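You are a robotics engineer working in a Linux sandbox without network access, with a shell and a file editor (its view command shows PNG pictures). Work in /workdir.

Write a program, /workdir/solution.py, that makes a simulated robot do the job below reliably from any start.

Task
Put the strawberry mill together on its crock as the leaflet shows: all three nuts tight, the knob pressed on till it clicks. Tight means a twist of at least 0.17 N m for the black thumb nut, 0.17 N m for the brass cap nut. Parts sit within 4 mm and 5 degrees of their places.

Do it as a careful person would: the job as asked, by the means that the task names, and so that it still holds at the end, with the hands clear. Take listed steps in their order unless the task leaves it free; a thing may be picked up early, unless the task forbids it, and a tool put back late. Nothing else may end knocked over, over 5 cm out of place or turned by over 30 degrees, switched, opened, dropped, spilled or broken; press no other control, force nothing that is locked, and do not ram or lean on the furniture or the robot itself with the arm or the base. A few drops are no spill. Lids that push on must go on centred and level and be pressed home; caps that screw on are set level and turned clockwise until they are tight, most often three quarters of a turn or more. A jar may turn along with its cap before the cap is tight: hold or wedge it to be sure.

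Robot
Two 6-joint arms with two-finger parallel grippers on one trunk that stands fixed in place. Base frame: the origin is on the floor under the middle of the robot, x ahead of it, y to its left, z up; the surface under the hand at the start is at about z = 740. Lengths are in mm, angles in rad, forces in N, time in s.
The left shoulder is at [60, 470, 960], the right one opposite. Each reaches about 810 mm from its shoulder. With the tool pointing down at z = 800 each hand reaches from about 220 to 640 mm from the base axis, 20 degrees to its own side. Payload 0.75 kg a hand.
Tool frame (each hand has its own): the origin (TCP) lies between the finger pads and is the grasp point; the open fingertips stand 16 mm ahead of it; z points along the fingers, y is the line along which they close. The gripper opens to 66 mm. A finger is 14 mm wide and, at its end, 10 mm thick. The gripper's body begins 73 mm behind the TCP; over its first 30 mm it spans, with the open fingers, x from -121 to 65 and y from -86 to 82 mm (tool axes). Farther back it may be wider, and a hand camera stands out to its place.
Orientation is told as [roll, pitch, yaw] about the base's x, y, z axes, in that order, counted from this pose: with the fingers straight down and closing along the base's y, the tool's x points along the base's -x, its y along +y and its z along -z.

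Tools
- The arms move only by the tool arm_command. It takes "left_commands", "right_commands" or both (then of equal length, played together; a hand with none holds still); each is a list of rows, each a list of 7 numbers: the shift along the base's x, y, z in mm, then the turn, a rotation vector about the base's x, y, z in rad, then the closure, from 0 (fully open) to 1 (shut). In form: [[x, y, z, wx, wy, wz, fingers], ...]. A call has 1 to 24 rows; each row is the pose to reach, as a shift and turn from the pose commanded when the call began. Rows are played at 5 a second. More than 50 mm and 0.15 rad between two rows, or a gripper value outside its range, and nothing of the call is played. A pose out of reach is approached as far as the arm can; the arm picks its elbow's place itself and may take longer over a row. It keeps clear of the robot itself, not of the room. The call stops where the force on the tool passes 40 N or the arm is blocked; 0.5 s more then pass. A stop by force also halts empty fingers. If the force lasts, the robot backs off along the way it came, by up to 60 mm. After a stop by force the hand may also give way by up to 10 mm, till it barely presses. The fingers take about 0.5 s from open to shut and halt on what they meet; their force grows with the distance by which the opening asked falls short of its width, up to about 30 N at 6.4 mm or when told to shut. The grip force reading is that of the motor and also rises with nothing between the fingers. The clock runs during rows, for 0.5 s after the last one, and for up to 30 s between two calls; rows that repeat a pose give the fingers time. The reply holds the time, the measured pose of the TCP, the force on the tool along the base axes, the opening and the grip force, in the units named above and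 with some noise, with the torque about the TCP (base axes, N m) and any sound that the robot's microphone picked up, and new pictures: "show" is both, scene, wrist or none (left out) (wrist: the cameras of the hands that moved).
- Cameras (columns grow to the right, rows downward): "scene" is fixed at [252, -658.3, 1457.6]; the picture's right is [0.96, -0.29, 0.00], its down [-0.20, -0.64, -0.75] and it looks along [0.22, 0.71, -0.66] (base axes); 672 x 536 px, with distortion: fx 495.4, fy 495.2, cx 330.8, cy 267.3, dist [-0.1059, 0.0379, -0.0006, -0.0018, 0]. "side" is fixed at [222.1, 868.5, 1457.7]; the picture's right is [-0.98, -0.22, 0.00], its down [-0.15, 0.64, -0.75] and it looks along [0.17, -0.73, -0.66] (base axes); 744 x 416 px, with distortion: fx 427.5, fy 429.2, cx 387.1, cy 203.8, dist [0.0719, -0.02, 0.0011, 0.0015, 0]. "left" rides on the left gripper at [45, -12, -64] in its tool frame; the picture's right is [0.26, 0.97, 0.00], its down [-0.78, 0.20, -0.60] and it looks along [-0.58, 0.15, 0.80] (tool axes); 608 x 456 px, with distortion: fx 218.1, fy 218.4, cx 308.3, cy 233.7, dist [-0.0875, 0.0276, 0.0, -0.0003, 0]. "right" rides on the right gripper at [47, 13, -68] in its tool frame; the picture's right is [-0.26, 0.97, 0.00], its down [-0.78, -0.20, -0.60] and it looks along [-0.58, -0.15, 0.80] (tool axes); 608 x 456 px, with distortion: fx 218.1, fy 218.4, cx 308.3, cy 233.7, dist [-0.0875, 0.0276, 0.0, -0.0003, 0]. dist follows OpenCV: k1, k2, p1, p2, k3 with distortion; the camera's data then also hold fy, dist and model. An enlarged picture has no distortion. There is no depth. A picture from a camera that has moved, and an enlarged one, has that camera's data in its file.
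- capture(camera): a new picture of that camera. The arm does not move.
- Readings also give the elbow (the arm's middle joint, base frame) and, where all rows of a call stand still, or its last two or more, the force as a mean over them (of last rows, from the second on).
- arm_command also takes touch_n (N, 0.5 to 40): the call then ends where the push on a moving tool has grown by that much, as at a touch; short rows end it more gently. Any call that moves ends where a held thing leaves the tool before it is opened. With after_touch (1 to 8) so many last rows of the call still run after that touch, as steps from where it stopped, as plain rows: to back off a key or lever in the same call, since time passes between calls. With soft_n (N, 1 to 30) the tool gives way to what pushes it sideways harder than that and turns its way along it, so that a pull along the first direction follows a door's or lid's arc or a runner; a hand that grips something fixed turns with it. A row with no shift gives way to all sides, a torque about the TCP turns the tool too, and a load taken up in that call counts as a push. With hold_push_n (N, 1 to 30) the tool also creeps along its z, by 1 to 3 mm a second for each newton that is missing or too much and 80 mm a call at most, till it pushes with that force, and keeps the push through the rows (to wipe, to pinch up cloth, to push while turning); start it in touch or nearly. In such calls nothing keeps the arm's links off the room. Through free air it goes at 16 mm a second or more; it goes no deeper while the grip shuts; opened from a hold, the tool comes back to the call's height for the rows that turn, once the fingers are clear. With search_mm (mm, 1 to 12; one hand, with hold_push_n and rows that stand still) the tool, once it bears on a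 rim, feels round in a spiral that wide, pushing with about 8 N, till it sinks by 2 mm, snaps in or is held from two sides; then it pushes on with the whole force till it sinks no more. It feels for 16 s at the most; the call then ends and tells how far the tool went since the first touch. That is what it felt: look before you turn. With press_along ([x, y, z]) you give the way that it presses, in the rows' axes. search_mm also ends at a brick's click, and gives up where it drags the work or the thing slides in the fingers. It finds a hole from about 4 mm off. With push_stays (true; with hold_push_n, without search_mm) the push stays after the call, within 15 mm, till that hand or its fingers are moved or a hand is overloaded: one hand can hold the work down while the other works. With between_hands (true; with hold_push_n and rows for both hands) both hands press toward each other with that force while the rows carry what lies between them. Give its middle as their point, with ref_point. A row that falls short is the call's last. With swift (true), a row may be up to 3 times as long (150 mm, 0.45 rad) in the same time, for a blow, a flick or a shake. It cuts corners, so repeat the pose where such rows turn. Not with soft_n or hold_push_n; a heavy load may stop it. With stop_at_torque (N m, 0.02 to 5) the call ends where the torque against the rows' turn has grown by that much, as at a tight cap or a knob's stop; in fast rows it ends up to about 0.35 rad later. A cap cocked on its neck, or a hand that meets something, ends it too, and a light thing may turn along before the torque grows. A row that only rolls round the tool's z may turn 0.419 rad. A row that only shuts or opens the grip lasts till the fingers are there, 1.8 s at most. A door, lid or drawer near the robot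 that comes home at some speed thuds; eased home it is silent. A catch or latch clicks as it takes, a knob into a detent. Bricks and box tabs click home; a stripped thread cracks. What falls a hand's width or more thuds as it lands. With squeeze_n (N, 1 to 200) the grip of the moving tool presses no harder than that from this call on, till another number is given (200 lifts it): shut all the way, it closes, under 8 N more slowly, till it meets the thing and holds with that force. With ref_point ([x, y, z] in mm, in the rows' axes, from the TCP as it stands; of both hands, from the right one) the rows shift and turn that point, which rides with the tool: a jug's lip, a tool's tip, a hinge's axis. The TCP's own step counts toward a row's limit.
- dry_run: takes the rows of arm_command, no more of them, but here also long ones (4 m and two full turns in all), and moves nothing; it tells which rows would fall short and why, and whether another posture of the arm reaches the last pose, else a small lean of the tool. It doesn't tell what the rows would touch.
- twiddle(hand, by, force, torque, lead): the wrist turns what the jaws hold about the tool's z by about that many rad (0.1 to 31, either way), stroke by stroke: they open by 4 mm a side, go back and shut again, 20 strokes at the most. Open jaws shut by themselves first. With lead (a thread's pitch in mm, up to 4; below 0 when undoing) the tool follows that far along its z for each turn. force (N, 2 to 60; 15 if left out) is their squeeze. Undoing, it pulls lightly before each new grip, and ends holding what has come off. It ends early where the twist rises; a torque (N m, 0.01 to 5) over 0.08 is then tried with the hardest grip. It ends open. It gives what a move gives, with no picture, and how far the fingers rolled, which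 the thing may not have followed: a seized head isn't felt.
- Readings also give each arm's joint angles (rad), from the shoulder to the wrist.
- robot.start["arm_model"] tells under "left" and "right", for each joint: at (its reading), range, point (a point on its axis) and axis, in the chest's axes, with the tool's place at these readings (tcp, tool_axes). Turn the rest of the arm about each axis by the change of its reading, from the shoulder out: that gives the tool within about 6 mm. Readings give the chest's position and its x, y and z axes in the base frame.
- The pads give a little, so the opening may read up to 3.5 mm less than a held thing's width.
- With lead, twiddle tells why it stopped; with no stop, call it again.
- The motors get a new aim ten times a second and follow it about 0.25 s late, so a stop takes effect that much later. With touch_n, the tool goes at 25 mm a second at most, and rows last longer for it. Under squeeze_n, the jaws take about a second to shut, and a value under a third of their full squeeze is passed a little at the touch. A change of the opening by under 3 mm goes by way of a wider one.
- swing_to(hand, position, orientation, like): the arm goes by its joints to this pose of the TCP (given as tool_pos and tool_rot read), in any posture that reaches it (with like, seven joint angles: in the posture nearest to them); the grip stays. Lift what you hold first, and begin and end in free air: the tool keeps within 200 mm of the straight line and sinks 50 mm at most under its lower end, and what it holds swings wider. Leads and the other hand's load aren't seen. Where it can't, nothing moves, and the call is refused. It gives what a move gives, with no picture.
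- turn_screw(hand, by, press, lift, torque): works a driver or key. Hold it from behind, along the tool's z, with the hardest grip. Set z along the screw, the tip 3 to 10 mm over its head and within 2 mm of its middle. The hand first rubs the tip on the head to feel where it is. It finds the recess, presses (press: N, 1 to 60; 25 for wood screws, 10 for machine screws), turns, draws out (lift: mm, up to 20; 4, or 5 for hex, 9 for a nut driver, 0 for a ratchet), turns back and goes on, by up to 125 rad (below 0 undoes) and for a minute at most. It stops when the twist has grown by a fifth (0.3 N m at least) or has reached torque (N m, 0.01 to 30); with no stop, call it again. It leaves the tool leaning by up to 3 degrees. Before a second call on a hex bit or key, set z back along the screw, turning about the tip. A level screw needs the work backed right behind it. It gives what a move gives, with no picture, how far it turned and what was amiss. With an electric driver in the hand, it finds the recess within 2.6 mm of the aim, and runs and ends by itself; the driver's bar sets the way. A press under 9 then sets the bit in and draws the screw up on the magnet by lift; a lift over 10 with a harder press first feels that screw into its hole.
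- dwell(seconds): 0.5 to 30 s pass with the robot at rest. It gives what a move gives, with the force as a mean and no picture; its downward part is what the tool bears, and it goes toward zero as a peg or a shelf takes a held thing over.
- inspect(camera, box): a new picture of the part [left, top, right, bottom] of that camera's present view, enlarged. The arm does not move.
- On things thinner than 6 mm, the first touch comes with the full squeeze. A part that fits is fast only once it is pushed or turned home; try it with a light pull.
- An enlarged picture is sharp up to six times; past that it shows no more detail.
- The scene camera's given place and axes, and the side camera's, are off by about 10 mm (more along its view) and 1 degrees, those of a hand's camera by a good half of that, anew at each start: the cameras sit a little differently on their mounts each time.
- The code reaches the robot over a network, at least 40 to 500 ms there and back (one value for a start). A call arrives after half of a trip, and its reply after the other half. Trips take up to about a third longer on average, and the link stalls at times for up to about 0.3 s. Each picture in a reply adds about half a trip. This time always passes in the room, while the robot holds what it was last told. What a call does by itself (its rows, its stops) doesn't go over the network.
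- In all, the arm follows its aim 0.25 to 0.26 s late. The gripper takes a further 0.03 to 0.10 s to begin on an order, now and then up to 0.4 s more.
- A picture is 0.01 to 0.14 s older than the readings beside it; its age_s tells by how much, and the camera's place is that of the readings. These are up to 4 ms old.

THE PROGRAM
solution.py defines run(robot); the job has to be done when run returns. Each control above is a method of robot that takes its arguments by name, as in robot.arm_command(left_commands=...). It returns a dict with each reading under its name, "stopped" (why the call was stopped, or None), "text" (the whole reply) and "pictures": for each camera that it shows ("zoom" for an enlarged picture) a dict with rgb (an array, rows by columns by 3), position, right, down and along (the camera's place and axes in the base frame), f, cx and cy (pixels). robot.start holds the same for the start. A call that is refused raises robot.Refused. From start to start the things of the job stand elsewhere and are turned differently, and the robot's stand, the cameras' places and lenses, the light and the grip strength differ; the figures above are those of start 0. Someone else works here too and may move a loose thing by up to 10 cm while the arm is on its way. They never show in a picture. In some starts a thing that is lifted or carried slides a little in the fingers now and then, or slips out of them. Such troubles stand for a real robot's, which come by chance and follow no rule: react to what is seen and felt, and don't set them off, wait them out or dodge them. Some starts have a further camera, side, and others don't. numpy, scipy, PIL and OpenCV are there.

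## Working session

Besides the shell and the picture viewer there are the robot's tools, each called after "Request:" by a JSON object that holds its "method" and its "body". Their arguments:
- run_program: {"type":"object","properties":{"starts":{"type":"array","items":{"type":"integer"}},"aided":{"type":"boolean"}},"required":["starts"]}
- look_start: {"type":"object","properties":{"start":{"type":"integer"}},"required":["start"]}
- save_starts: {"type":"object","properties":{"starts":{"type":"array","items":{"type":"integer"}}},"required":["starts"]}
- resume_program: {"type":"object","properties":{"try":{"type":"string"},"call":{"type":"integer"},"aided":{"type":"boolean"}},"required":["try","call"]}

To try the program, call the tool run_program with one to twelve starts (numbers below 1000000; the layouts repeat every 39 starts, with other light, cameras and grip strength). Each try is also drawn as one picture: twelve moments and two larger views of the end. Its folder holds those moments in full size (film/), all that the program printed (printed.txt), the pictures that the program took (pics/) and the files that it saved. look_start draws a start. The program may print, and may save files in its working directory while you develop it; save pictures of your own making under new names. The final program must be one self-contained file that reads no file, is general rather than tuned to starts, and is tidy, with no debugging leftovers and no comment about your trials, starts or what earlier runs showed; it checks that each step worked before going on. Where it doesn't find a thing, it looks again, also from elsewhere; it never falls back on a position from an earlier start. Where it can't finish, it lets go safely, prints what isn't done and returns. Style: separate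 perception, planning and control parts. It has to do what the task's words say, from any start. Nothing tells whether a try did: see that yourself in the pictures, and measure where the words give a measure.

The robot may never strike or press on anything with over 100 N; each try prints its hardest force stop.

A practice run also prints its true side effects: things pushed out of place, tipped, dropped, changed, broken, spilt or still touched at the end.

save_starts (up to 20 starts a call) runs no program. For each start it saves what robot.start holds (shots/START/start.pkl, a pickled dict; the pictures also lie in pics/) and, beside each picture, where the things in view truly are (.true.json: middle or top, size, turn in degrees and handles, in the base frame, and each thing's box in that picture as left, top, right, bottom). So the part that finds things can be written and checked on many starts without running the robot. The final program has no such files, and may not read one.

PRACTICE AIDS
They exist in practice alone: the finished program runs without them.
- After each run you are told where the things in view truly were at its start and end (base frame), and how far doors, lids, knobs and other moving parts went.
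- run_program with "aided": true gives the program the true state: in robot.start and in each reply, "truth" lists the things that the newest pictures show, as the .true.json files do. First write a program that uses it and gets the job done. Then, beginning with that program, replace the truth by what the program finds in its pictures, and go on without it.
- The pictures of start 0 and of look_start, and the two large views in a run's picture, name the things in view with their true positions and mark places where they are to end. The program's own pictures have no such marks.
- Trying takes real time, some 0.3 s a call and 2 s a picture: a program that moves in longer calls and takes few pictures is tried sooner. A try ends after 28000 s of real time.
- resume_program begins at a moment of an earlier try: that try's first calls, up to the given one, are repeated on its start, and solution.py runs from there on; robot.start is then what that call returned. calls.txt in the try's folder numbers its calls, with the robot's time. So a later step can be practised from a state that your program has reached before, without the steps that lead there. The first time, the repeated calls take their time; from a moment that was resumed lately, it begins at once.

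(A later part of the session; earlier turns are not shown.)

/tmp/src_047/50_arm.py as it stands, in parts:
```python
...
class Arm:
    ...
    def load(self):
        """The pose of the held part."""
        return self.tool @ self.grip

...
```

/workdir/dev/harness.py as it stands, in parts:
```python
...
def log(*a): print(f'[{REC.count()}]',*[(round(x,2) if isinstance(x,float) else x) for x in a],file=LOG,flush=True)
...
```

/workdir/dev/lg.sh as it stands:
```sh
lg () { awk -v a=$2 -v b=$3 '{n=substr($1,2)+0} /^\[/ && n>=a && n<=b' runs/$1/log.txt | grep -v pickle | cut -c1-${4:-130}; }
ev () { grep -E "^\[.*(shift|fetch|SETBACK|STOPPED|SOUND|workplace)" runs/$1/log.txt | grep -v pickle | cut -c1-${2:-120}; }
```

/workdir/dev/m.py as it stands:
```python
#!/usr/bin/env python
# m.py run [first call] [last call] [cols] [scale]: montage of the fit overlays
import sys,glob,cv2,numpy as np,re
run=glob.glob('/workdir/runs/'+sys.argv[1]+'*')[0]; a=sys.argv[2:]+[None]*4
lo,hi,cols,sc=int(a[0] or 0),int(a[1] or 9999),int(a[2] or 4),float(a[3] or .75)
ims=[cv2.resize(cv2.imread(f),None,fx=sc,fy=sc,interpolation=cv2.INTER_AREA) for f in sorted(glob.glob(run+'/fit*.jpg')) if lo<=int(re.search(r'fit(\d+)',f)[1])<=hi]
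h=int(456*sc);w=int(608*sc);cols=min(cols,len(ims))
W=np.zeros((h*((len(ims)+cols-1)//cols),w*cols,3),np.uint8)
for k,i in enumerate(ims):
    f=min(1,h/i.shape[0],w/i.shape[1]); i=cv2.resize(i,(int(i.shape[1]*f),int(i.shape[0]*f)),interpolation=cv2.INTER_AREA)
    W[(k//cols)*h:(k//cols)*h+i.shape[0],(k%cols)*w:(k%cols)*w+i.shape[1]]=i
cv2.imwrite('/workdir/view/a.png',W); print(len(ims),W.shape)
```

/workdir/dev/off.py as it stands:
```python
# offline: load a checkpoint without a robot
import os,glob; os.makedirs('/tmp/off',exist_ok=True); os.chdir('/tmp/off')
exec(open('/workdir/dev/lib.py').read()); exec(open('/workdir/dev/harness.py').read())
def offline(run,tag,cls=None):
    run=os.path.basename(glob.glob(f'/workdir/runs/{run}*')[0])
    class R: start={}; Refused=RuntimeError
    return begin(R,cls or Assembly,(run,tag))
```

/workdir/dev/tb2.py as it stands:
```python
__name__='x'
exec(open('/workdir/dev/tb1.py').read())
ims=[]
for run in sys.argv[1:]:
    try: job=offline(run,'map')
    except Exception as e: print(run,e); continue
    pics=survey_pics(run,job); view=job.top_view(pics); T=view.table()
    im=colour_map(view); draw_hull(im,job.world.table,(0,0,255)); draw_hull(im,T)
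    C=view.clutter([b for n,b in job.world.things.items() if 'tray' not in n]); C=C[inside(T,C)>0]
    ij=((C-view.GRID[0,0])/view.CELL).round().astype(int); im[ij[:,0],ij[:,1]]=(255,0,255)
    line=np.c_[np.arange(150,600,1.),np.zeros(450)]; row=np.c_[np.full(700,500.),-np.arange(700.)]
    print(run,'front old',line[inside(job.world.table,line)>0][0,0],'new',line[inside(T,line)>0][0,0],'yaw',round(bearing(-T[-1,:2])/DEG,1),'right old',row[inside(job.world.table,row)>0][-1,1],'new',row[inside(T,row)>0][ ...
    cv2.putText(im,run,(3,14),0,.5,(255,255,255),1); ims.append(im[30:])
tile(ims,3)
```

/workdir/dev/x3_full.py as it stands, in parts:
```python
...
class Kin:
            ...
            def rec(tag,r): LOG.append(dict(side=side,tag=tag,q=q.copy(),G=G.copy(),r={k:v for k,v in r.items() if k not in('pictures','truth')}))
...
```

View /workdir/view/a.png

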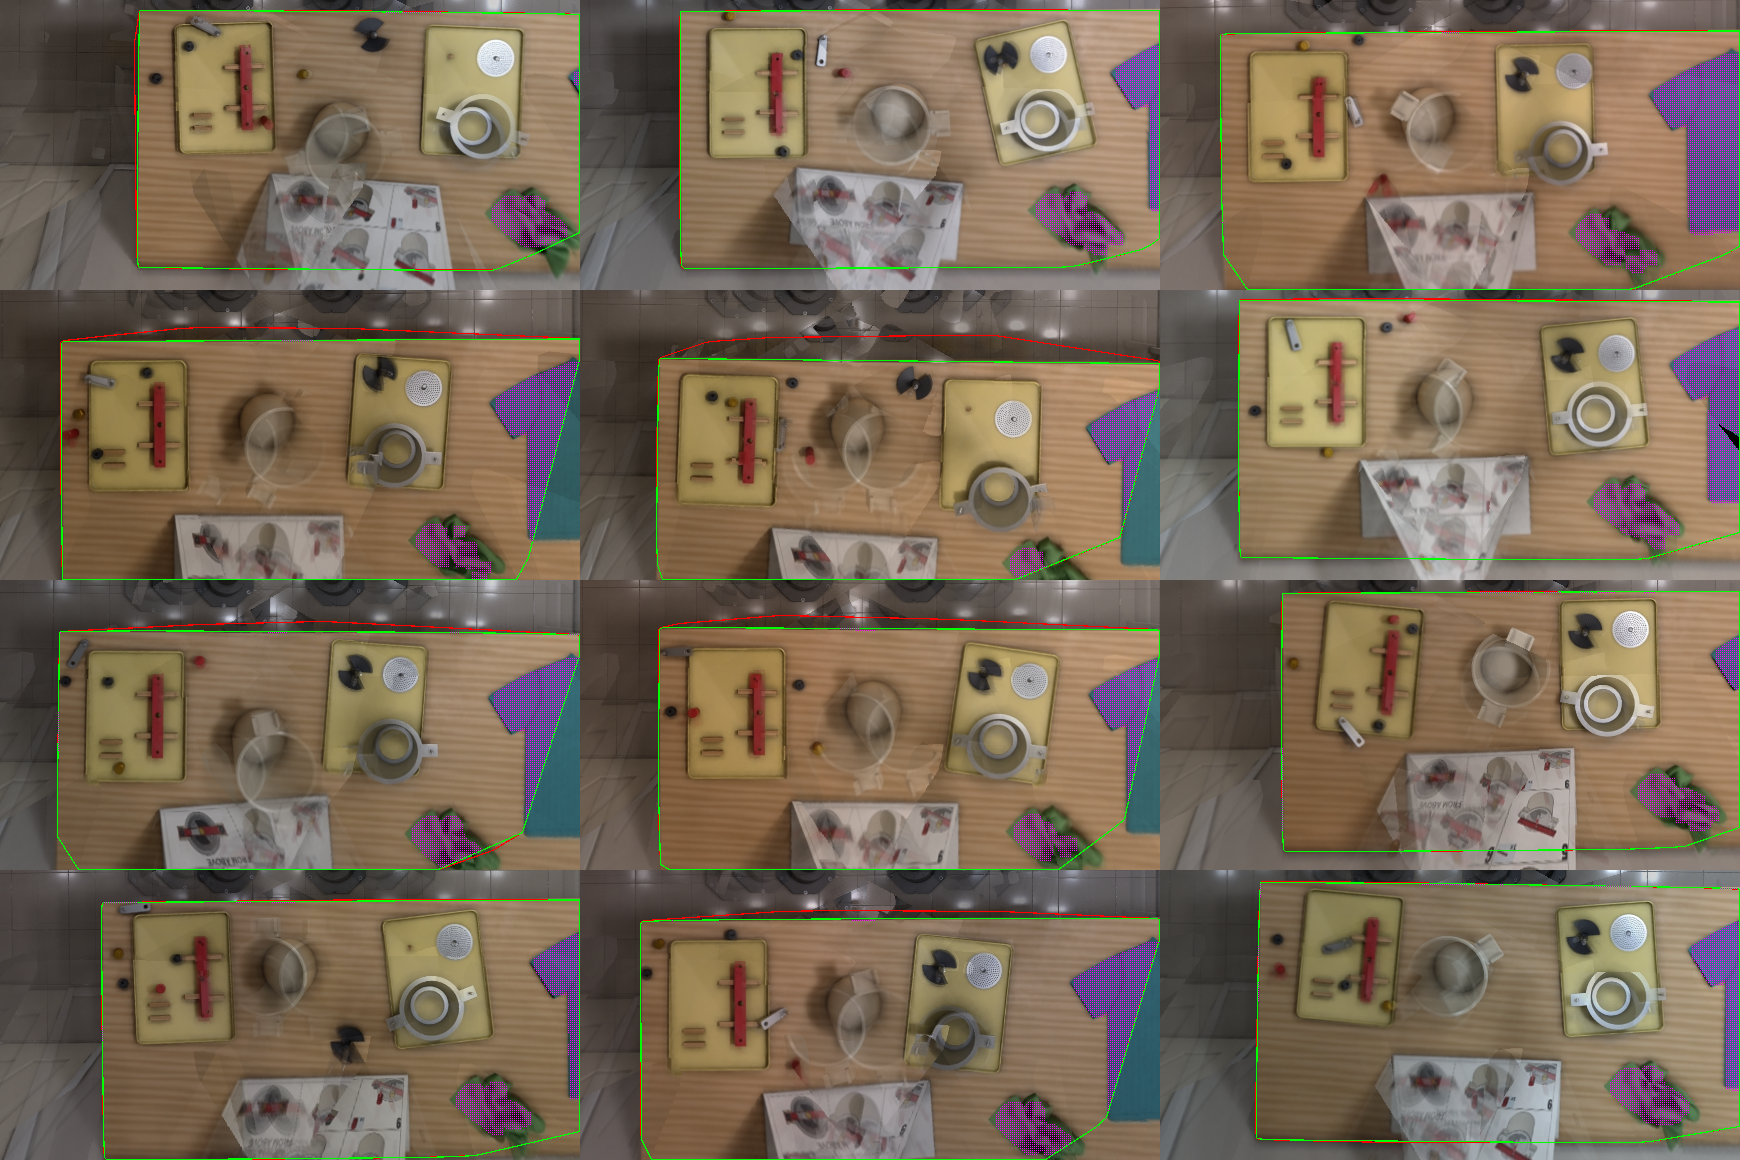

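```bash
cd /workdir; python dev/tb2.py $(ls -d runs/041* runs/045* | xargs -n1 basename); source dev/lg.sh; ev 047_start55 150; cat dev/ti1.py
```

```text
041_start16 front old 325.0 new 352.0 yaw -0.3 right old -556.0 new -554.0
041_start22 front old 255.0 new 257.0 yaw -0.6 right old -459.0 new -456.0
041_start23 front old 303.0 new 304.0 yaw 0.6 right old -399.0 new -397.0
041_start24 front old 328.0 new 353.0 yaw 0.0 right old -549.0 new -549.0
041_start25 front old 296.0 new 298.0 yaw 0.0 right old -502.0 new -499.0
041_start26 front old 301.0 new 303.0 yaw 0.0 right old -503.0 new -501.0
041_start27 front old 254.0 new 256.0 yaw -0.3 right old -503.0 new -502.0
041_start39 front old 246.0 new 246.0 yaw 0.0 right old -451.0 new -449.0
041_start42 front old 251.0 new 253.0 yaw 0.0 right old -499.0 new -497.0
041_start44 front old 248.0 new 251.0 yaw 0.0 right old -441.0 new -404.0
041_start46 front old 328.0 new 351.0 yaw -0.3 right old -454.0 new -454.0
041_start53 front old 326.0 new 343.0 yaw 0.3 right old -547.0 new -547.0
045_start22 front old 255.0 new 256.0 yaw -0.6 right old -458.0 new -456.0
045_start27 front old 254.0 new 256.0 yaw 0.0 right old -502.0 new -502.0
045_start39 front old 246.0 new 248.0 yaw -0.3 right old -449.0 new -449.0
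045_start40 front old 298.0 new 301.0 yaw 0.0 right old -503.0 new -502.0
045_start42 front old 251.0 new 253.0 yaw 0.3 right old -499.0 new -497.0
045_start44 front old 249.0 new 251.0 yaw 0.0 right old -441.0 new -404.0
045_start48 front old 300.0 new 303.0 yaw 0.6 right old -497.0 new -497.0
045_start50 front old 296.0 new 296.0 yaw 0.0 right old -451.0 new -449.0
045_start51 front old 243.0 new 246.0 yaw 0.0 right old -403.0 new -400.0
045_start54 front old 248.0 new 251.0 yaw 0.0 right old -504.0 new -501.0
045_start60 front old 241.0 new 243.0 yaw 0.3 right old -401.0 new -398.0
045_start64 front old 298.0 new 298.0 yaw 0.0 right old -502.0 new -499.0
[75] workplace [ 418. -156.] -17.22 2.08 now 95.6 0.65
[75] shift knob right 0.07 [ 450. -370.  744.]
[125] workplace [ 416.58 -156.83] -17.78 0.64 now 0.64 0.6
[125] fetch hopper left 1.84 35.0 27.8 27.8
[142] SETBACK hopper the hopper is not in the fingers 
[166] workplace [ 416.58 -156.83] -17.78 0.64 now 0.64 0.6
[166] fetch hopper left 2.07 35.0 27.8 27.8
[169] SETBACK hopper the hopper is not where it was 
[249] SETBACK hopper the hopper is not to be found 
[329] SETBACK hopper the hopper is not to be found 
[409] SETBACK hopper the hopper is not to be found 
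[489] SETBACK hopper the hopper is not to be found 
[569] SETBACK hopper the hopper is not to be found 
exec(open('/workdir/dev/off.py').read())
import re
for run in sorted(glob.glob('/workdir/runs/04[57]_*')):
    name=os.path.basename(run); R=pickle.load(open(run+'/rec.pkl','rb')); job=offline(name,'map'); txt=open(run+'/log.txt').read()
    ev=[(int(m[1]),m[2],m[3]) for m in re.finditer(r'^\[(\d+)\] locate (hopper|bar|crank) [\d.]+ \d+ \[([^\]]*)\].*\n(?:\[\d+\] locate.*\n)?\[\d+\] grip',txt,re.M)]
    out=[]
    for (a,n,_),(b,n2,d) in zip(ev,ev[1:]):
        if n!='hopper' or n2!=n or b-a>7: continue
        side=next(s for s in('left','right') for i in range(a,b) if s+'_commands' in R[i][1]); arm=job.arms[side=='right']
        Q=[np.array(R[i][2][side+'_joint angles'])[arm.chain.used] for i in range(a-1,b) if side+'_joint angles' in R[i][2]]
        u=arm.chain.forward(Q[0])[0][2,:3]; t=max(np.arccos(min(1,arm.chain.forward(q)[0][2,:3]@u)) for p,r in zip(Q,Q[1:]) for q in np.linspace(p,r,12))
        if np.abs(Q[0]-Q[-1]).max()>.3: out.append('lean %2.0f tilt %2.0f slip %s'%(np.arccos(-u[2])/DEG,t/DEG,np.array(d.split(),float)[3:].round()))
    print(name,' | '.join(out))
```

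```bash
cd /workdir; source dev/lg.sh; for r in 45 58 61 52 59; do echo == $r; ev 047_start$r 150 | grep -v workplace; done
```

```text
== 45
[75] shift nut right 0.09 [ 410. -420.  744.]
[100] SETBACK hopper the crock is not where it was 
[130] fetch hopper left 1.58 35.0 27.8 27.8
[145] SETBACK hopper the hopper is not in the fingers 
[170] fetch hopper left 1.48 -24.0 27.8 27.8
[174] SETBACK hopper the hopper is not where it was 
[184] fetch hopper left 1.5 -24.0 27.8 27.8
[225] shift sieve left 0.41 [360. -10. 740.]
[248] fetch sieve right 0.36 12.0 33 33
[289] shift paddle left 0.14 [350.   0. 740.]
[294] SETBACK paddle the hand cannot get to its place 
[297] shift paddle left 0.14 [350.   0. 740.]
[321] fetch paddle right 0.15 0.0 34 34
[371] fetch bar right 0.16 0.0 48 48
[414] fetch nut right 0.08 0.0 47 47
[544] STOPPED arm_command stopped in row 11 (right hand): the torque grew by the amount asked; the commanded pose is now the measured one
[554] fetch second nut right 0.44 0.0 47 47
[671] STOPPED arm_command stopped in row 8 (right hand): the torque grew by the amount asked; the commanded pose is now the measured one
[685] shift crank right 4.55 [ 410. -420.  744.]
[689] SETBACK crank the crank is not where it was 
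[705] shift crank right 3.14 [ 410. -420.  744.]
[740] fetch crank right 0.22 0.0 42.2 42.2
[777] fetch cap right 0.14 0.0 45 45
[794] SETBACK cap the cap is not in the fingers 
[795] STOPPED arm_command stopped in row 1 (right hand): the held thing left the tool; the commanded pose is now the measured one
[806] fetch cap right 0.49 0.0 45 45
[1015] shift knob right 1.78 [ 410. -420.  744.]
[1036] fetch knob right 0.08 0.0 44 44
[1077] SOUND heard: snap
== 58
[103] fetch hopper left 0.1 0.0 27.8 27.8
[119] STOPPED arm_command stopped in row 7 (left hand): the held thing left the tool; the commanded pose is now the measured one
[119] SETBACK hopper the hopper slipped out of the fingers 
[128] fetch hopper left 0.08 0.0 27.8 27.8
[165] fetch sieve left 0.12 0.0 33 33
[203] fetch paddle left 1.02 24.0 34 34
[257] shift bar right 0.44 [410. -40. 740.]
[270] STOPPED arm_command stopped in row 10 (right hand): the held thing left the tool; the commanded pose is now the measured one
[270] SETBACK bar the bar slipped out of the fingers 
[282] shift bar right 0.79 [410. -40. 740.]
[305] fetch bar left 0.69 12.0 48 48
[347] shift nut right 0.38 [340.  20. 740.]
[370] fetch nut left 1.92 0.0 47 47
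[498] shift second nut right 0.32 [340.  20. 740.]
[519] fetch second nut left 1.38 0.0 47 47
[670] shift crank right 2.72 [340. -20. 740.]
[690] fetch crank left 0.21 12.0 42.2 42.2
[748] shift cap right 0.39 [340.  20. 740.]
[768] shift cap left 0.66 [340. 580. 740.]
[791] fetch cap left 0.2 0.0 45 45
[970] shift knob right 0.08 [340. -20. 740.]
[992] fetch knob left 0.21 0.0 44 44
[1032] SOUND heard: snap
== 61
[105] fetch hopper left 0.17 0.0 27.8 27.8
[118] SETBACK hopper the hopper is not in the fingers 
[119] STOPPED arm_command stopped in row 1 (left hand): the held thing left the tool; the commanded pose is now the measured one
[119] SETBACK hopper the hopper slipped out of the fingers 
[131] fetch hopper left 0.15 0.0 27.8 27.8
[170] fetch sieve left 0.08 0.0 33 33
[214] fetch paddle left 0.07 0.0 34 34
[256] shift bar right 0.51 [370. -50. 740.]
[278] fetch bar left 0.97 -24.0 48 48
[320] shift nut right 0.16 [300.   0. 740.]
[343] fetch nut left 0.08 0.0 47 47
[470] STOPPED arm_command stopped in row 10 (left hand): the torque grew by the amount asked; the commanded pose is now the measured one
[480] shift second nut right 0.19 [300.   0. 740.]
[501] fetch second nut left 0.08 0.0 47 47
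[672] fetch crank right 1.57 35.0 42.2 42.2
[729] shift cap right 0.9 [300.   0. 740.]
[755] fetch cap left 0.08 0.0 45 45
[948] shift knob right 0.09 [300.   0. 740.]
[970] fetch knob left 0.07 0.0 44 44
[1014] SOUND heard: snap
== 52
[102] fetch hopper left 0.16 0.0 27.8 27.8
[139] fetch sieve left 0.11 0.0 33 33
[179] fetch paddle left 0.08 0.0 34 34
[226] shift bar right 0.32 [360. -90. 740.]
[248] fetch bar left 0.8 24.0 48 48
[252] SETBACK bar the bar is not where it was 
[263] fetch bar left 0.54 12.0 48 48
[308] shift nut right 0.16 [290. -10. 740.]
[328] fetch nut left 0.09 0.0 47 47
[463] shift second nut right 0.1 [290. -10. 740.]
[484] fetch second nut left 0.08 0.0 47 47
[623] shift crank right 0.39 [290. -20. 740.]
[647] fetch crank left 0.27 0.0 42.2 42.2
[697] shift cap right 0.28 [290. -10. 740.]
[718] fetch cap left 0.08 0.0 45 45
[926] shift knob right 0.11 [290. -10. 740.]
[946] fetch knob left 0.08 0.0 44 44
[987] SOUND heard: snap
== 59
[101] fetch hopper left 1.56 35.0 27.8 27.8
[141] shift sieve left 0.32 [380. -10. 740.]
[163] fetch sieve right 0.44 12.0 33 33
[212] shift paddle left 0.2 [380. -20. 740.]
[241] fetch paddle right 0.16 0.0 34 34
[288] fetch bar right 0.14 0.0 48 48
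[340] fetch nut right 0.09 0.0 47 47
[502] fetch second nut right 0.14 0.0 47 47
[527] SETBACK second nut the second nut sits askew in the fingers 
[548] fetch second nut right 0.09 0.0 47 47
[679] STOPPED arm_command stopped in row 6 (right hand): the torque grew by the amount asked; the commanded pose is now the measured one
[693] shift crank right 4.32 [ 450. -380.  744.]
[723] fetch crank right 0.13 0.0 42.2 42.2
[764] fetch cap right 0.17 0.0 45 45
[951] shift knob right 2.89 [ 450. -420.  744.]
[975] fetch knob right 0.07 0.0 44 44
[1016] SOUND heard: snap
```

```bash
cd /workdir; source dev/lg.sh; lg 047_start45 130 200 150; echo; lg 047_start45 289 300 150; awk '$1>=289 && $1<=296' runs/047_start45/moves.txt | cut -c1-170
```

```text
[130] locate crock 0.54 400 [ 0.2 -0.4  0.8  0.4  0.1  0.4] 0.24
[130] workplace [ 384.78 -146.39] 160.56 0.18 now 0.18 0.18
[130] fetch hopper left 1.58 35.0 27.8 27.8
[134] locate hopper 0.66 400 [-0.6 -0.3 -0.6 -0.1 -0.   0.1] 0.25
[135] at 14 [ 0.5 -0.7  1.5 -0.1 -0.2  0. ]
[136] locate hopper 0.63 400 [ 0.  -0.2  0.4 -0.1 -0.  -0.2] 0.16
[137] at 0 [ 0.1  0.1 -0.3 -0.2  0.2  0.2]
[138] shut 5.0 5.8
[140] locate hopper 0.54 400 [ 2.9 -0.4 -0.8 -0.7 -0.9 -1.4] 0.23
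[140] grip 5.0 [33.29 84.56 60.49] [0.1 0.3]
[144] locate hopper 0.1 400 [-1.9 -4.3  1.8 -6.9  2.  -2.1] 0.22
[145] locate hopper 0.32 400 [-10.3 -17.8   1.4  -2.9   0.9 -12.6] 0.82
[145] SETBACK hopper the hopper is not in the fingers 
[149] locate hopper 0.09 400 [-3.6 -6.1  3.5 -2.5  1.6 -5.8] 0.22
[150] locate hopper 0.31 400 [ -9.1 -18.8   1.6  -3.1   0.8 -12.3] 0.91
[154] down False [ 0.5 -0.7 45.1 -0.5 -0.2 -0.1] [ 5.  2. -1.]
[155] down False [-0.2  0.  39.1 -0.3  0.2  0.1] [3. 0. 0.]
[156] down False [-0.8 -0.2 33.  -0.4  0.3  0. ] [-1.  1.  1.]
[157] down False [ 0.1  0.3 26.8 -0.2  0.3  0.1] [2. 1. 2.]
[158] down False [-0.7 -0.3 21.  -0.2  0.3  0.2] [-0.  0.  2.]
[159] down False [ 0.5 -1.4 16.7 -0.   0.2  0.2] [ 2. -0.  4.]
[160] down False [-0.9 -1.  11.4 -0.1  0.5 -0. ] [ 0. -2.  4.]
[161] down False [ 0.6 -0.7  7.2  0.   0.2 -0.1] [ 3. -1.  5.]
[162] down False [ 1.3 -0.7  4.5  0.1  0.   0.1] [ 2. -1.  7.]
[163] down False [ 0.4 -0.4  2.3  0.1  0.1  0.1] [ 0. -2.  8.]
[164] down True [ 0.4 -0.5  2.2  0.1  0.1  0.1] [ 0. -2.  7.]
[170] workplace [ 384.78 -146.39] 160.56 0.18 now 0.18 0.18
[170] fetch hopper left 1.48 -24.0 27.8 27.8
[174] locate hopper 0.03 400 [ 8.1 10.7 -4.9  1.1 -1.7  6.5] 0.24
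[174] SETBACK hopper the hopper is not where it was 
[184] locate hopper 0.47 400 [ -3.2   7.5   4.7   4.1  -2.9 -78.6] 2.14
[184] workplace [ 384.78 -146.39] 160.56 0.18 now 0.18 0.18
[184] fetch hopper left 1.5 -24.0 27.8 27.8
[187] locate hopper 0.6 400 [ 0.2  0.4  0.2  1.1 -4.2 -0.1] 0.23
[189] at 14 [-0.4  0.2 -0.3  0.4 -0.5  0.2]
[190] locate hopper 0.62 400 [-0.2 -0.1 -0.1  1.2 -4.1 -0. ] 0.17
[194] at 0 [ 0.  -0.6 -0.3  0.4  0.2  0.1]
[195] shut 5.0 5.8
[197] locate hopper 0.56 400 [-0.2 -0.1 -1.9  2.  -4.3  0. ] 0.23
[197] grip 4.8 [-25.89 -84.74  65.33] [-3.9 -1.5]

[289] locate sieve pin 0.49 316 [ 0.2  0.4 -0.  -0.2 -0.   0. ] 0.07
[289] seated sieve 0.51 0.49 [ 0.18 -0.39 -0.02] 0.0 0.0 [('sieve', [379.0, -149.0, 813.0], -69.0, 0, [803.0, 824.0])]
[289] checkpoint sie t 456.1 cpu 67 MB 270 23:43
[289] shift paddle left 0.14 [350.   0. 740.]
[293] locate paddle 0.51 400 [14.  11.2 -0.2  0.2  0.3 -0.5] 0.2
[294] SETBACK paddle the hand cannot get to its place 
[297] shift paddle left 0.14 [350.   0. 740.]
[300] locate paddle 0.54 400 [0.1 0.8 0.1 0.1 0.  1.6] 0.2
290 r F 1 want -854.2 -634.0  506.3    1.6  118.6   24.6 | miss   -2.9   -9.6   -3.1    5.9   -0.9   -5.8 | lead   -2.3  -12.5    4.8    0.9    1.1    2.0 | band    2.3  
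292 l F 1 want  759.8  883.1 -449.8   -3.1 -308.9  164.2 | miss   -2.1   20.2  -14.9    2.5   11.1    3.4 | lead    4.9   12.4   -6.9   -1.1   -1.7    4.0 | band    4.9  
294 l F 2 want  -38.2   52.0   12.7   -2.3  -81.3  -52.4 | miss    4.1  -36.5  -19.1   -5.5   17.3    5.6 | lead   -6.7   28.4    7.1    1.3   -8.9   -6.5 | band    5.4  
295 l c 1 want    0.0    0.0    0.0    0.0    0.0    0.0 | miss   -1.2   -0.8    0.6    0.1    0.1   -1.2 | lead    1.2    0.8   -0.6   -0.1   -0.1    1.2 | band    5.4  
296 l F 2 want    0.3  -71.3  -32.1    0.3  103.6   -0.4 | miss    0.9   14.1   26.2    6.2   -9.6   -5.8 | lead    2.4  -19.3  -10.7   -2.1    5.7    0.2 | band    4.9  
```

```bash
cd /workdir; python dev/m.py 047_start45 130 200 5 0.55 && echo ok
```

```text
13 (750, 1670, 3)
ok
```

View /workdir/view/a.png

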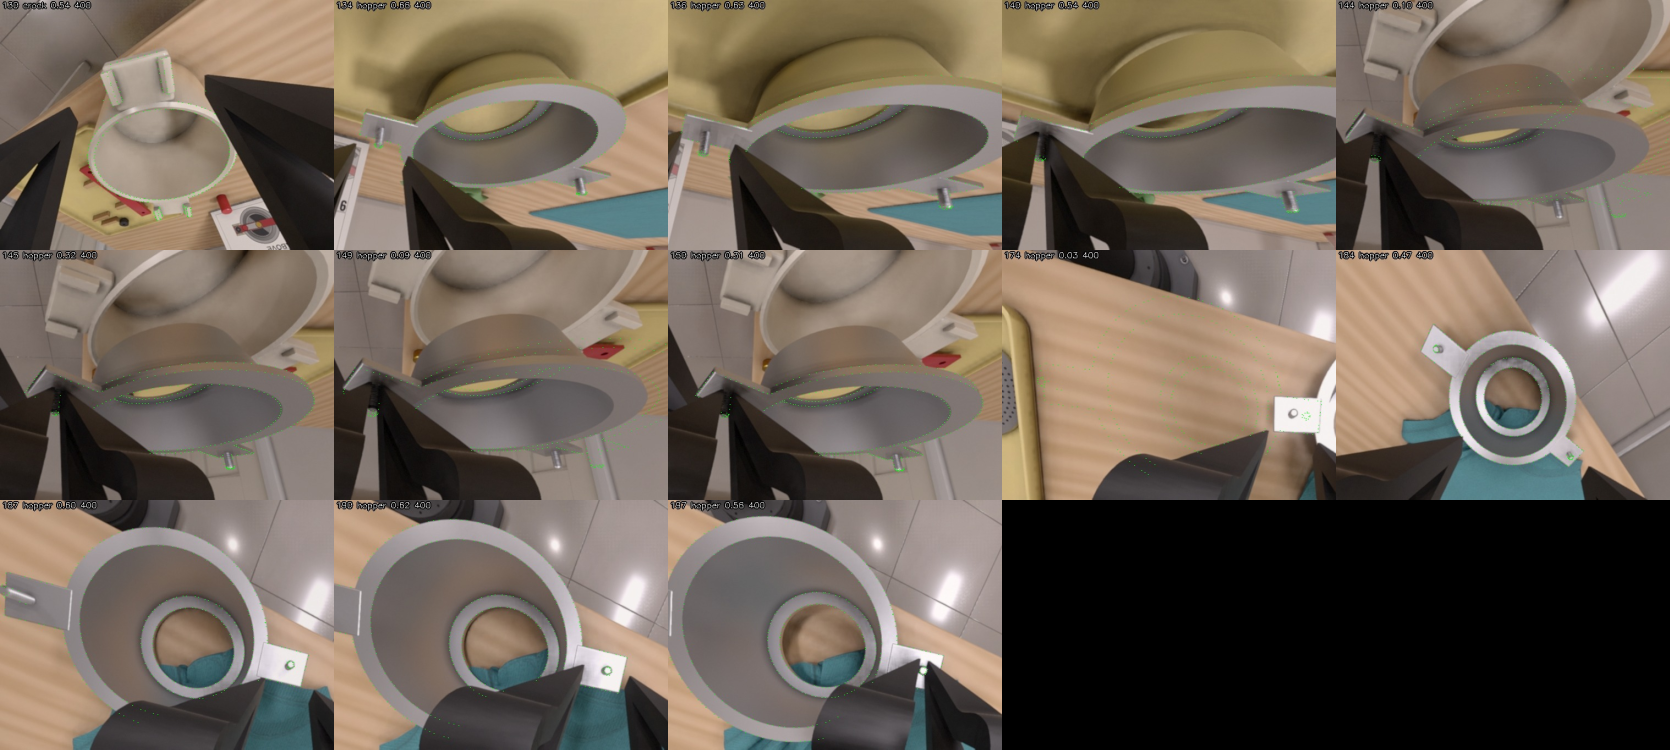

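```bash
cd /workdir; cat src/20_fit.py
```

```text
# =============================================================================
# Perception
# =============================================================================

class Picture:
    """One camera picture, with the pose at which the camera is taken to be."""

    def __init__(self, data, frame=None):
        self.rgb = np.asarray(data['rgb'])
        self.height, self.width = self.rgb.shape[:2]
        self.focal = np.array([data['f'], data.get('fy', data['f'])], float)
        self.centre = np.array([data['cx'], data['cy']], float)
        self.distortion = np.array(data['dist'], float) if 'dist' in data else None
        axes = np.column_stack([data['right'], data['down'], data['along']])
        self.told = pose(data['position'], Rotation.from_matrix(axes).as_matrix())
        self.frame = self.told if frame is None else frame
        self._tones = {}

    @property
    def eye(self):
        return self.frame[:3, 3]

    def project(self, points):
        """Pixels of points; those behind the camera land far outside the picture."""
        local = (np.asarray(points, float) - self.eye) @ self.frame[:3, :3]
        depth = local[..., 2]
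        x, y = local[..., 0] / np.maximum(depth, 1e-3), local[..., 1] / np.maximum(depth, 1e-3)
        if self.distortion is not None:
            k1, k2, p1, p2 = self.distortion[:4]
            r2 = np.minimum(x * x + y * y, 4.0)
            gain = 1 + k1 * r2 + k2 * r2 * r2
            x, y = (x * gain + 2 * p1 * x * y + p2 * (r2 + 2 * x * x),
                    y * gain + p1 * (r2 + 2 * y * y) + 2 * p2 * x * y)
        pixels = np.stack([x, y], -1) * self.focal + self.centre
        return np.where(depth[..., None] > 1, np.clip(pixels, -1e4, 1e4), -1e4)

    def rays(self, pixels):
        flat = (np.asarray(pixels, float).reshape(-1, 1, 2) - self.centre) / self.focal
        if self.distortion is not None:
            flat = cv2.undistortPointsIter(flat, np.eye(3), self.distortion, None, None,
                                           (cv2.TERM_CRITERIA_COUNT, 30, 0))
        flat = flat.reshape(-1, 2)
        return unit(np.c_[flat, np.ones(len(flat))] @ self.frame[:3, :3].T)

    def shows(self, pixels, margin=2):
        return ((pixels >= margin) & (pixels <= (self.width - 1 - margin, self.height - 1 - margin))).all(-1)

    def pixels_per_mm(self, point):
        return self.focal[0] / max((point - self.eye) @ self.frame[:3, 2], 20.0)

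    def tones(self, blur):
        """Brightness and two colour contrasts, on a scale that is fair to dark things."""
        if blur not in self._tones:
            r, g, b = cv2.split(np.log(cv2.GaussianBlur(self.rgb.astype(np.float32), (0, 0), blur) + 30))
            self._tones[blur] = cv2.merge([(r + g + b) / 3, 0.9 * (r - b), 0.9 * (r - g)])
        return self._tones[blur]

    def sample(self, image, pixels):
        pixels = pixels.astype(np.float32)
        return cv2.remap(image, pixels[..., 0], pixels[..., 1], cv2.INTER_LINEAR, borderMode=cv2.BORDER_REPLICATE)


class Body:
    """A shape at a pose."""

    def __init__(self, shape, frame):
        self.shape, self.frame = shape, frame

    def hides(self, points, eye):
        back = inverse(self.frame)
        return self.shape.hides(carry(back, points), carry(back, eye))

    def distances(self, points, most):
        """How far the points are outside the surface, up to a limit."""
        tree, local = self.shape.surface(), carry(inverse(self.frame), points)
        near = np.all((local > tree.mins - most) & (local < tree.maxes + most), axis=1)
        found = np.full(len(points), float(most))
        found[near] = np.minimum(tree.query(local[near], distance_upper_bound=most)[0], most)
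        found[near] *= np.where(self.shape.contains(local[near]), -1, 1)
        return found

    def moved(self, move):
        return Body(self.shape, move @ self.frame)

    @property
    def middle(self):
        return carry(self.frame, self.shape.middle)


def visible_edges(picture, bodies, blockers=(), limit=500):
    """Samples of the bodies' edges that the picture should show."""
    found = []
    for body in bodies:
        rows = body.shape.edges_from(carry(inverse(body.frame), picture.eye))
        found.append(np.c_[carry(body.frame, rows[:, :3]), rows[:, 3:6] @ body.frame[:3, :3].T, rows[:, 6:]])
    found = np.vstack(found)
    found = found[picture.shows(picture.project(found[:, :3]), 3)]
    found = found[np.abs(np.sum(unit(found[:, :3] - picture.eye) * found[:, 3:6], 1)) < 0.97]
    found = thinned(found, 2 * limit)
    for body in [*blockers, *bodies]:
        found = found[~body.hides(found[:, :3], picture.eye)]
    return thinned(found, limit)


def thinned(rows, limit):
    return rows if len(rows) <= limit else rows[np.linspace(0, len(rows) - 1, limit).astype(int)]


def pixel_normals(picture, edges):
    pixels = picture.project(edges[:, :3])
    along = unit(picture.project(edges[:, :3] + 0.1 * edges[:, 3:6]) - pixels)
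    return pixels, np.c_[-along[:, 1], along[:, 0]]


def edge_jacobian(picture, edges, centre):
    """How far each edge moves across itself in the picture with a shift and a turn about centre."""
    pixels, normals = pixel_normals(picture, edges)
    gradient = np.column_stack([np.sum((picture.project(edges[:, :3] + 0.05 * axis) - pixels) * normals, 1) / 0.05
                                for axis in np.eye(3)])
    return np.c_[gradient, np.cross(edges[:, :3] - centre, gradient)]


def vagueness(picture, bodies, blockers):
    """How ill a picture would tell where the ends of the mill's ears are, in mm."""
    edges, centre = visible_edges(picture, bodies, blockers, 2000), bodies[0].middle
    jacobian = edge_jacobian(picture, edges, centre)
    spread = np.linalg.inv(jacobian.T @ jacobian / 10 + loosely(5, 1 * DEG, 3 * DEG))
    return float(np.sqrt(np.diag(spread) @ (1, 1, 1, 0, 0, STUD_X ** 2)))


EDGE_HALF = 0.035


def agreement(change, cues):
    """1 where a change of colour goes the cue's way, 0 where it goes against it."""
    return np.clip(0.6 + np.sum(change * cues, -1) / 0.06, 0, 1) + 0.3 * ~np.any(cues, axis=-1)


def edges_across(picture, pixels, normals, cues, reach, blur, most=6):
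    """Edges met along each normal: their offsets in pixels and their clearness from 0 to 1."""
    step = max(0.5, blur / 2)
    count = int(reach / step) + 3
    offsets = np.arange(-count, count + 1) * step
    line = pixels[:, None] + offsets[None, :, None] * normals[:, None]
    aside = np.c_[normals[:, 1], -normals[:, 0]][:, None] * 1.6 * blur
    left, middle, right = (picture.sample(picture.tones(blur), line + k * aside) for k in (-1, 0, 1))
    change = np.gradient((left + middle + right) / 3, step, axis=1) * blur * 2.5
    slope = np.linalg.norm(change, axis=2)
    askew = np.linalg.norm(right - left, axis=2) / 3.2 * 2.5
    a, b, c = slope[:, :-2], slope[:, 1:-1], slope[:, 2:]
    strength = np.maximum(b - 1.5 * askew[:, 1:-1], 0)
    clearness = strength ** 2 / (strength ** 2 + EDGE_HALF ** 2) * (0.7 + 0.3 * strength / (strength + 0.2))
    clearness *= agreement(change[:, 1:-1], cue_vectors(cues)[:, None])
    clearness *= (b >= a) & (b > c) & picture.shows(line[:, 1:-1], 1)
    place = offsets[1:-1] + step * 0.5 * (a - c) / np.minimum(a - 2 * b + c, -1e-9) * (clearness > 0)
    best = np.argsort(-clearness, axis=1)[:, :most]
    return np.take_along_axis(place, best, 1), np.take_along_axis(clearness, best, 1)


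class EdgeEvidence:
    """The edges found in one picture near the predicted edges of some bodies."""

    def __init__(self, picture, bodies, blockers, centre, reach_mm, limit):
        edges = visible_edges(picture, bodies, blockers, limit)
        self.points, self.weights, self.count = edges[:, :3], edges[:, 6], len(edges)
        if self.count < 8:
            return
        depth = np.maximum((self.points - picture.eye) @ picture.frame[:3, 2], 20)
        self.scale = picture.focal[0] / depth
        reach = float(np.clip(reach_mm * np.median(self.scale), 3, 60))
        blur = 0.8 if reach < 9 else 1.3 if reach < 22 else 2.2
        pixels, normals = pixel_normals(picture, edges)
        self.offsets, self.clearness = edges_across(picture, pixels, normals, edges[:, 7], reach, blur)
        self.jacobian = edge_jacobian(picture, edges, centre)

    def pull(self, move, spread_mm):
        """For a trial move: each sample's miss in pixels, its support and its spread in pixels."""
        spread = np.maximum(spread_mm * self.scale, 0.7)
        miss = self.offsets - (self.jacobian @ move)[:, None]
        near = self.clearness * np.exp(-0.5 * (miss / spread[:, None]) ** 2)
        total = near.sum(1)
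        return (near * miss).sum(1) / (total + 1e-9), near.max(1), spread


class Fit:
    """The outcome of fitting: the move that was found and how well the edges agree."""

    def __init__(self, move, score, count, information, centre):
        self.move, self.score, self.count = move, score, count
        self.information, self.centre = information, centre


def refine(views, bodies, centre, prior, reach, finest=0.15, limit=400, start=None):
    """Move the bodies together till their edges lie on the pictures' edges.

    views holds (picture, blocking bodies); prior is the 6 x 6 information matrix
    of the move, a shift and a turn about centre.
    """
    total = np.zeros(6) if start is None else np.array(start, float)
    reaches = [reach]
    while reaches[-1] > 5 * finest:
        reaches.append(reaches[-1] / 2.2)
    score, count, information = 0.0, 0, prior
    for reach in reaches + reaches[-1:]:
        move = move_about(centre, total)
        moved = [b.moved(move) for b in bodies]
        evidence = [EdgeEvidence(p, moved, blockers, centre + total[:3], reach, limit) for p, blockers in views]
        evidence = [e for e in evidence if e.count >= 8]
        if not evidence:
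            return Fit(move, 0.0, 0, 0 * prior, centre)
        step = np.zeros(6)
        for spread in np.geomspace(reach / 2, max(reach / 4.5, finest), 7):
            information, push = prior.copy(), -prior @ (total + step)
            for e in evidence:
                miss, support, pixels = e.pull(step, spread)
                weight = e.weights * support / (support + 0.15) / pixels ** 2 * min(1.0, 80 / e.count)
                information += e.jacobian.T @ (e.jacobian * weight[:, None])
                push += e.jacobian.T @ (weight * miss)
            step += np.linalg.solve(information, push)
        total = np.r_[total[:3] + step[:3], turn_of(turn(step[3:]) @ turn(total[3:]))]
        count = sum(e.count for e in evidence)
        score = (sum(e.weights @ e.pull(step, 1.5 * finest)[1] for e in evidence)
                 / sum(e.weights.sum() for e in evidence))
    return Fit(move_about(centre, total), float(score), count, information - prior, centre + total[:3])


def loosely(shift, tilt, yaw=None, axis=UP):
    """Information matrix for a move of about this shift, tilt of the axis and turn about it."""
    along = np.outer(axis, axis)
    information = np.zeros((6, 6))
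    information[:3, :3] = np.diag(np.ones(3) / np.square(shift))
    information[3:, 3:] = (np.eye(3) - along) / tilt ** 2 + along / (yaw or tilt) ** 2
    return information


class EdgeMaps:
    """How well each pixel of a shrunk picture suits an edge of a given cue and direction."""

    def __init__(self, picture, shrink, span):
        tones = picture.tones(0.8)
        if shrink > 1:
            tones = cv2.resize(tones, None, fx=1 / shrink, fy=1 / shrink, interpolation=cv2.INTER_AREA)
        self.gx, self.gy = (cv2.Sobel(tones, cv2.CV_32F, *order) / 4 for order in ((1, 0), (0, 1)))
        xx, yy, xy = (self.gx * self.gx).sum(2), (self.gy * self.gy).sum(2), (self.gx * self.gy).sum(2)
        energy = np.hypot(xx - yy, 2 * xy)
        self.angle = 0.5 * np.arctan2(2 * xy, xx - yy)
        self.clearness = energy / (energy + (2.2 * EDGE_HALF) ** 2)
        self.span, self.made = span, {}

    def windows(self, cue, direction):
        """Indexed by row and column, the square of the map around that pixel."""
        key = (abs(cue), (direction + 8 * (cue < 0)) % (16 if cue else 8))
        if key not in self.made:
            angle = key[1] * np.pi / 8
            match = self.clearness * np.exp(-0.5 * (wrap(self.angle - angle, np.pi) / (14 * DEG)) ** 2)
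            match = match * agreement(self.gx * np.cos(angle) + self.gy * np.sin(angle), CUES[key[0]])
            wide = cv2.dilate(match.astype(np.float32), np.ones((3, 3), np.uint8))
            wide = cv2.GaussianBlur(wide, (0, 0), 1.0) - cv2.blur(wide, (21, 21)) * 0.5
            self.made[key] = np.lib.stride_tricks.sliding_window_view(
                np.pad(wide, (self.span, self.span + 2)), (2 * self.span + 1,) * 2)
        return self.made[key]


def spaced(limit, step, period=None):
    """Values from -limit to limit, or right round if that covers the period."""
    if period and 2 * limit >= period:
        count = int(np.ceil(period / step))
        return wrap(np.arange(count) * period / count, period)
    count = int(limit / step + 0.6)
    return np.arange(-count, count + 1) * step


class Doubt:
    """How far a thing may be from where it is expected: across and along the view, tilted and turned."""

    def __init__(self, shift, depth=3.0, tilt=0.4 * DEG, yaw=3 * DEG, pivot=None):
        self.shift, self.depth, self.tilt, self.yaw, self.pivot = shift, depth, tilt, yaw, pivot


def trial_moves(picture, bodies, blockers, centre, doubt, size, grain):
    """The turns and depths worth trying, each with the edges that would then be seen."""
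    axis, sight = bodies[0].frame[:3, 2], centre - picture.eye
    step = 2.5 * grain / size
    tilts = [(a, b, 0) for a, b in itertools.product(spaced(doubt.tilt, 2 * step), repeat=2)
             if np.hypot(a, b) < doubt.tilt + step]
    shown, edges = None, None
    for yaw in spaced(doubt.yaw, step, bodies[0].shape.period) if bodies[0].shape.period else [0]:
        if shown is None or abs(yaw - shown) > 12 * DEG:
            shown, move = yaw, move_about(centre, np.r_[0, 0, 0, axis * yaw])
            edges = visible_edges(picture, [b.moved(move) for b in bodies], blockers, 140)
        for tilt, depth in itertools.product(tilts, spaced(doubt.depth, step * norm(sight))):
            lean = move_about(centre, np.r_[unit(sight) * depth, bodies[0].frame[:3, :3] @ tilt])
            rest = lean @ move_about(centre, np.r_[0, 0, 0, axis * (yaw - shown)])
            if len(edges) >= 12:
                yield rest @ move, np.c_[carry(rest, edges[:, :3]), edges[:, 3:6] @ rest[:3, :3].T, edges[:, 6:]]


def search(picture, trials, centre, reach, grain, keep):
    """Slide each trial's edges across the picture; give the moves that match best."""
    shrink = max(1, int(grain * picture.pixels_per_mm(centre)))
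    span = int(np.ceil(reach * picture.pixels_per_mm(centre) / shrink))
    maps = EdgeMaps(picture, shrink, span)
    middle, found = picture.project(centre), []
    for move, edges in trials:
        pixels, normals = pixel_normals(picture, edges)
        directions = np.round(np.arctan2(normals[:, 1], normals[:, 0]) / (np.pi / 8)).astype(int)
        scores = np.zeros((2 * span + 1,) * 2, np.float32)
        for k in np.flatnonzero(picture.shows(pixels)):
            column, row = ((pixels[k] + 0.5) / shrink).astype(int)
            scores += np.float32(edges[k, 6]) * maps.windows(int(edges[k, 7]), directions[k])[row, column]
        scores /= edges[:, 6].sum()
        peaks = np.argwhere(scores == cv2.dilate(scores, np.ones((5, 5), np.uint8)))
        found += [(scores[v, u], u, v, move) for v, u in peaks[np.argsort(-scores[tuple(peaks.T)])[:2]]]
    moves = []
    for _, u, v, move in sorted(found, key=lambda f: -f[0])[:keep]:
        ray = picture.rays(middle + shrink * np.array([u - span, v - span]))[0]
        moves.append(turned_about(move, picture.eye, turn_between(centre - picture.eye, ray)))
    return moves


def locate(picture, bodies, blockers, doubt):
    """Find some bodies, as one rigid whole, near where they are expected."""
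    points = np.vstack([carry(b.frame, b.shape.edges[:, :3]) for b in bodies])
    shown = points[picture.shows(picture.project(points))]
    axis = bodies[0].frame[:3, 2]
    centre = bodies[0].middle if doubt.pivot is None else doubt.pivot
    if doubt.yaw < 10 * DEG and bodies[0].shape.period and len(shown):
        centre = shown.mean(0)
    best = Fit(np.eye(4), 0.0, 0, np.zeros((6, 6)), centre)
    if len(shown) < 12 or not picture.shows(picture.project(centre), -picture.width):
        return best
    size = np.sqrt(np.mean(np.sum((shown - centre) ** 2, 1))) * 1.2
    pixel = 1 / picture.pixels_per_mm(centre)
    grain = max(np.clip(size / 45, 0.4, 1.6), pixel, doubt.shift / 40, size * doubt.tilt / 14)
    prior = loosely(doubt.shift, doubt.tilt / 2, doubt.yaw / 2, axis)
    sight = unit(centre - picture.eye)
    prior[:3, :3] += np.outer(sight, sight) * ((2 / doubt.depth) ** 2 - doubt.shift ** -2.0)
    trials = trial_moves(picture, bodies, blockers, centre, doubt, size, grain)
    for move in search(picture, trials, centre, doubt.shift, grain, 8 if doubt.tilt > 10 * DEG else 4):
        start = np.r_[carry(move, centre) - centre, turn_of(move)]
        if doubt.yaw > 10 * DEG or doubt.tilt > 10 * DEG:
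            lead = move_about(centre, np.r_[0, 0, 0, start[3:] if doubt.tilt > 10 * DEG else axis * (start[3:] @ axis)])
            start = difference(lead, move, centre)
        else:
            lead = np.eye(4)
        fit = refine([(picture, blockers)], [b.moved(lead) for b in bodies], centre, prior,
                     2.5 * grain, max(0.12, 0.4 * pixel), start=start)
        fit.move = fit.move @ lead
        best = max(best, fit, key=lambda f: f.score)
    return best
```

```bash
cd /workdir; python - <<'E'
import re,glob,numpy as np
S=[]
for run in sorted(glob.glob('runs/04[157]_*')):
    txt=open(run+'/log.txt').read()
    for m in re.finditer(r'^\[(\d+)\] locate (\w+) ([\d.]+) \d+ \[([^\]]*)\].*\n\[\d+\] (at 14|SETBACK[^\n]*cannot get)',txt,re.M):
        d=np.array(m[4].split(),float); S.append((np.hypot(*d[:2]),abs(d[5]),run[5:],m[1],m[2],m[5][:7]))
a=np.array([s[0] for s in S]); print(len(a),np.percentile(a,[50,80,90,95,98,99]).round(1))
for s in sorted(S)[::-1][:14]: print(s)
E
```

```text
519 [0.6 1.7 2.8 3.5 4.7 5.3]
(np.float64(18.44017353497521), np.float64(0.0), '047_start45', '228', 'sieve', 'at 14')
(np.float64(17.928747864811974), np.float64(0.5), '047_start45', '293', 'paddle', 'SETBACK')
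(np.float64(15.705094714773292), np.float64(1.4), '047_start41', '201', 'paddle', 'at 14')
(np.float64(9.904039579888602), np.float64(3.6), '045_start42', '585', 'crank', 'at 14')
(np.float64(6.648308055437864), np.float64(0.0), '045_start39', '375', 'nut', 'at 14')
(np.float64(5.323532661682465), np.float64(0.1), '041_start39', '796', 'crank', 'at 14')
(np.float64(4.9162994213127424), np.float64(0.0), '041_start39', '1048', 'knob', 'at 14')
(np.float64(4.904079934095692), np.float64(0.0), '045_start44', '334', 'nut', 'at 14')
(np.float64(4.850773134253962), np.float64(0.5), '045_start64', '249', 'paddle', 'at 14')
(np.float64(4.850773134253961), np.float64(0.0), '041_start39', '615', 'nut', 'at 14')
(np.float64(4.810405388322277), np.float64(0.0), '047_start57', '314', 'nut', 'at 14')
(np.float64(4.560701700396552), np.float64(0.1), '041_start39', '285', 'bar', 'at 14')
(np.float64(4.512205669071391), np.float64(0.0), '041_start39', '833', 'cap', 'at 14')
(np.float64(4.47213595499958), np.float64(0.0), '045_start39', '734', 'cap', 'at 14')
```

```bash
cd /workdir; cat > dev/tr1.py <<'E'
import pickle,sys,numpy as np
run=sys.argv[1]; R=pickle.load(open(f'/workdir/runs/{run}/rec.pkl','rb')); last={}
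for i,(n,k,r) in enumerate(R):
    for t in r.get('truth',[]):
        if any(w in t['name'] for w in sys.argv[2:]):
            v=np.r_[t['centre'],t.get('yaw',0)]
            if t['name'] not in last or np.abs(v-last[t['name']]).max()>2: print(i,t['name'],v,t.get('tilt'))
            last[t['name']]=v
E
python dev/tr1.py 047_start45 tray shirt cloth paddle sieve | head -30; echo; python dev/tr1.py 047_start41 tray paddle | head; source dev/lg.sh; lg 047_start41 195 205
```

```text
0 sieve disc [398. 334. 754. 156.] 0
0 mill paddle [405. 205. 777. -89.] 0
0 yellow hopper tray [490. 263. 749. -89.] 0
0 yellow crank tray [ 505. -355.  748.  -90.] 0
152 sieve disc [411. 343. 754. 156.] 0
152 mill paddle [418. 214. 777. -89.] 0
152 yellow hopper tray [503. 272. 749. -89.] 0
153 teal t-shirt [559. 792. 744.   0.] None
237 sieve disc [413. 344. 780. 156.] 0
239 sieve disc [410. 344. 880. 156.] 0
240 sieve disc [ 352.  -10.  772. -141.] 0
242 sieve disc [ 352.   -9.  755. -141.] 0
243 sieve disc [ 353.   -9.  751. -141.] 0
259 sieve disc [ 354.  -14.  770. -140.] 1
261 sieve disc [ 354.  -14.  868. -140.] 1
262 sieve disc [ 380. -149.  881.  -70.] 0
266 sieve disc [ 379. -150.  873.  -69.] 1
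267 sieve disc [ 379. -150.  825.  -69.] 1
270 sieve disc [ 379. -150.  820.  -70.] 0
278 sieve disc [ 379. -150.  815.  -69.] 0
285 sieve disc [ 379. -149.  813.  -69.] 0
294 mill paddle [430. 218. 779. -90.] 19
296 mill paddle [420. 216. 777. -88.] 0
309 mill paddle [418. 217. 802. -88.] 0
309 yellow hopper tray [502. 275. 749. -90.] 0
311 mill paddle [416. 218. 826. -88.] 0
312 mill paddle [ 343.    3.  797. -150.] 1
314 mill paddle [ 343.    0.  781. -151.] 0
315 mill paddle [ 343.    0.  777. -150.] 0
316 mill paddle [ 343.    0.  773. -150.] 0

0 mill paddle [308. 232. 773. 137.] 0
0 yellow hopper tray [446. 482. 749. -92.] 0
0 yellow crank tray [ 442. -134.  748.  -88.] 0
88 mill paddle [307. 235. 797. 136.] 0
90 mill paddle [357. 486. 829. 120.] 1
91 mill paddle [356. 483. 801. 119.] 0
93 mill paddle [356. 483. 782. 120.] 1
94 mill paddle [356. 483. 779. 120.] 1
97 mill paddle [360. 483. 778. 120.] 7
172 mill paddle [349. 465. 779. 126.] 19
[197] locate hopper 0.4 400 [ 0.7 -0.3 -0.1  0.  -0.1 -0. ] 0.21
[198] locate sieve pin 0.35 306 [0.6 0.1 0.  0.1 0.  0. ] 0.07
[198] seated sieve 0.4 0.35 [0.31 0.47 0.04] 0.0 -0.0 [('sieve', [394.0, 223.0, 813.0], 43.0, 0, [803.0, 824.0])]
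[198] checkpoint sie t 333.0 cpu 48 MB 274 23:38
[198] fetch paddle left 0.09 0.0 34 34
[201] locate paddle 0.59 400 [ -0.4 -15.7  -2.    0.3   0.1   1.4] 0.21
[202] at 14 [-0.5 -0.5  1.9  0.1 -0.4 -0. ]
[203] locate paddle 0.49 400 [-0.5 -0.1 -0.2 -0.1  0.2  0.1] 0.18
[204] at 0 [-0.3  0.3  0.6  0.3 -0.2 -0.3]
[205] shut 10.7 12
```

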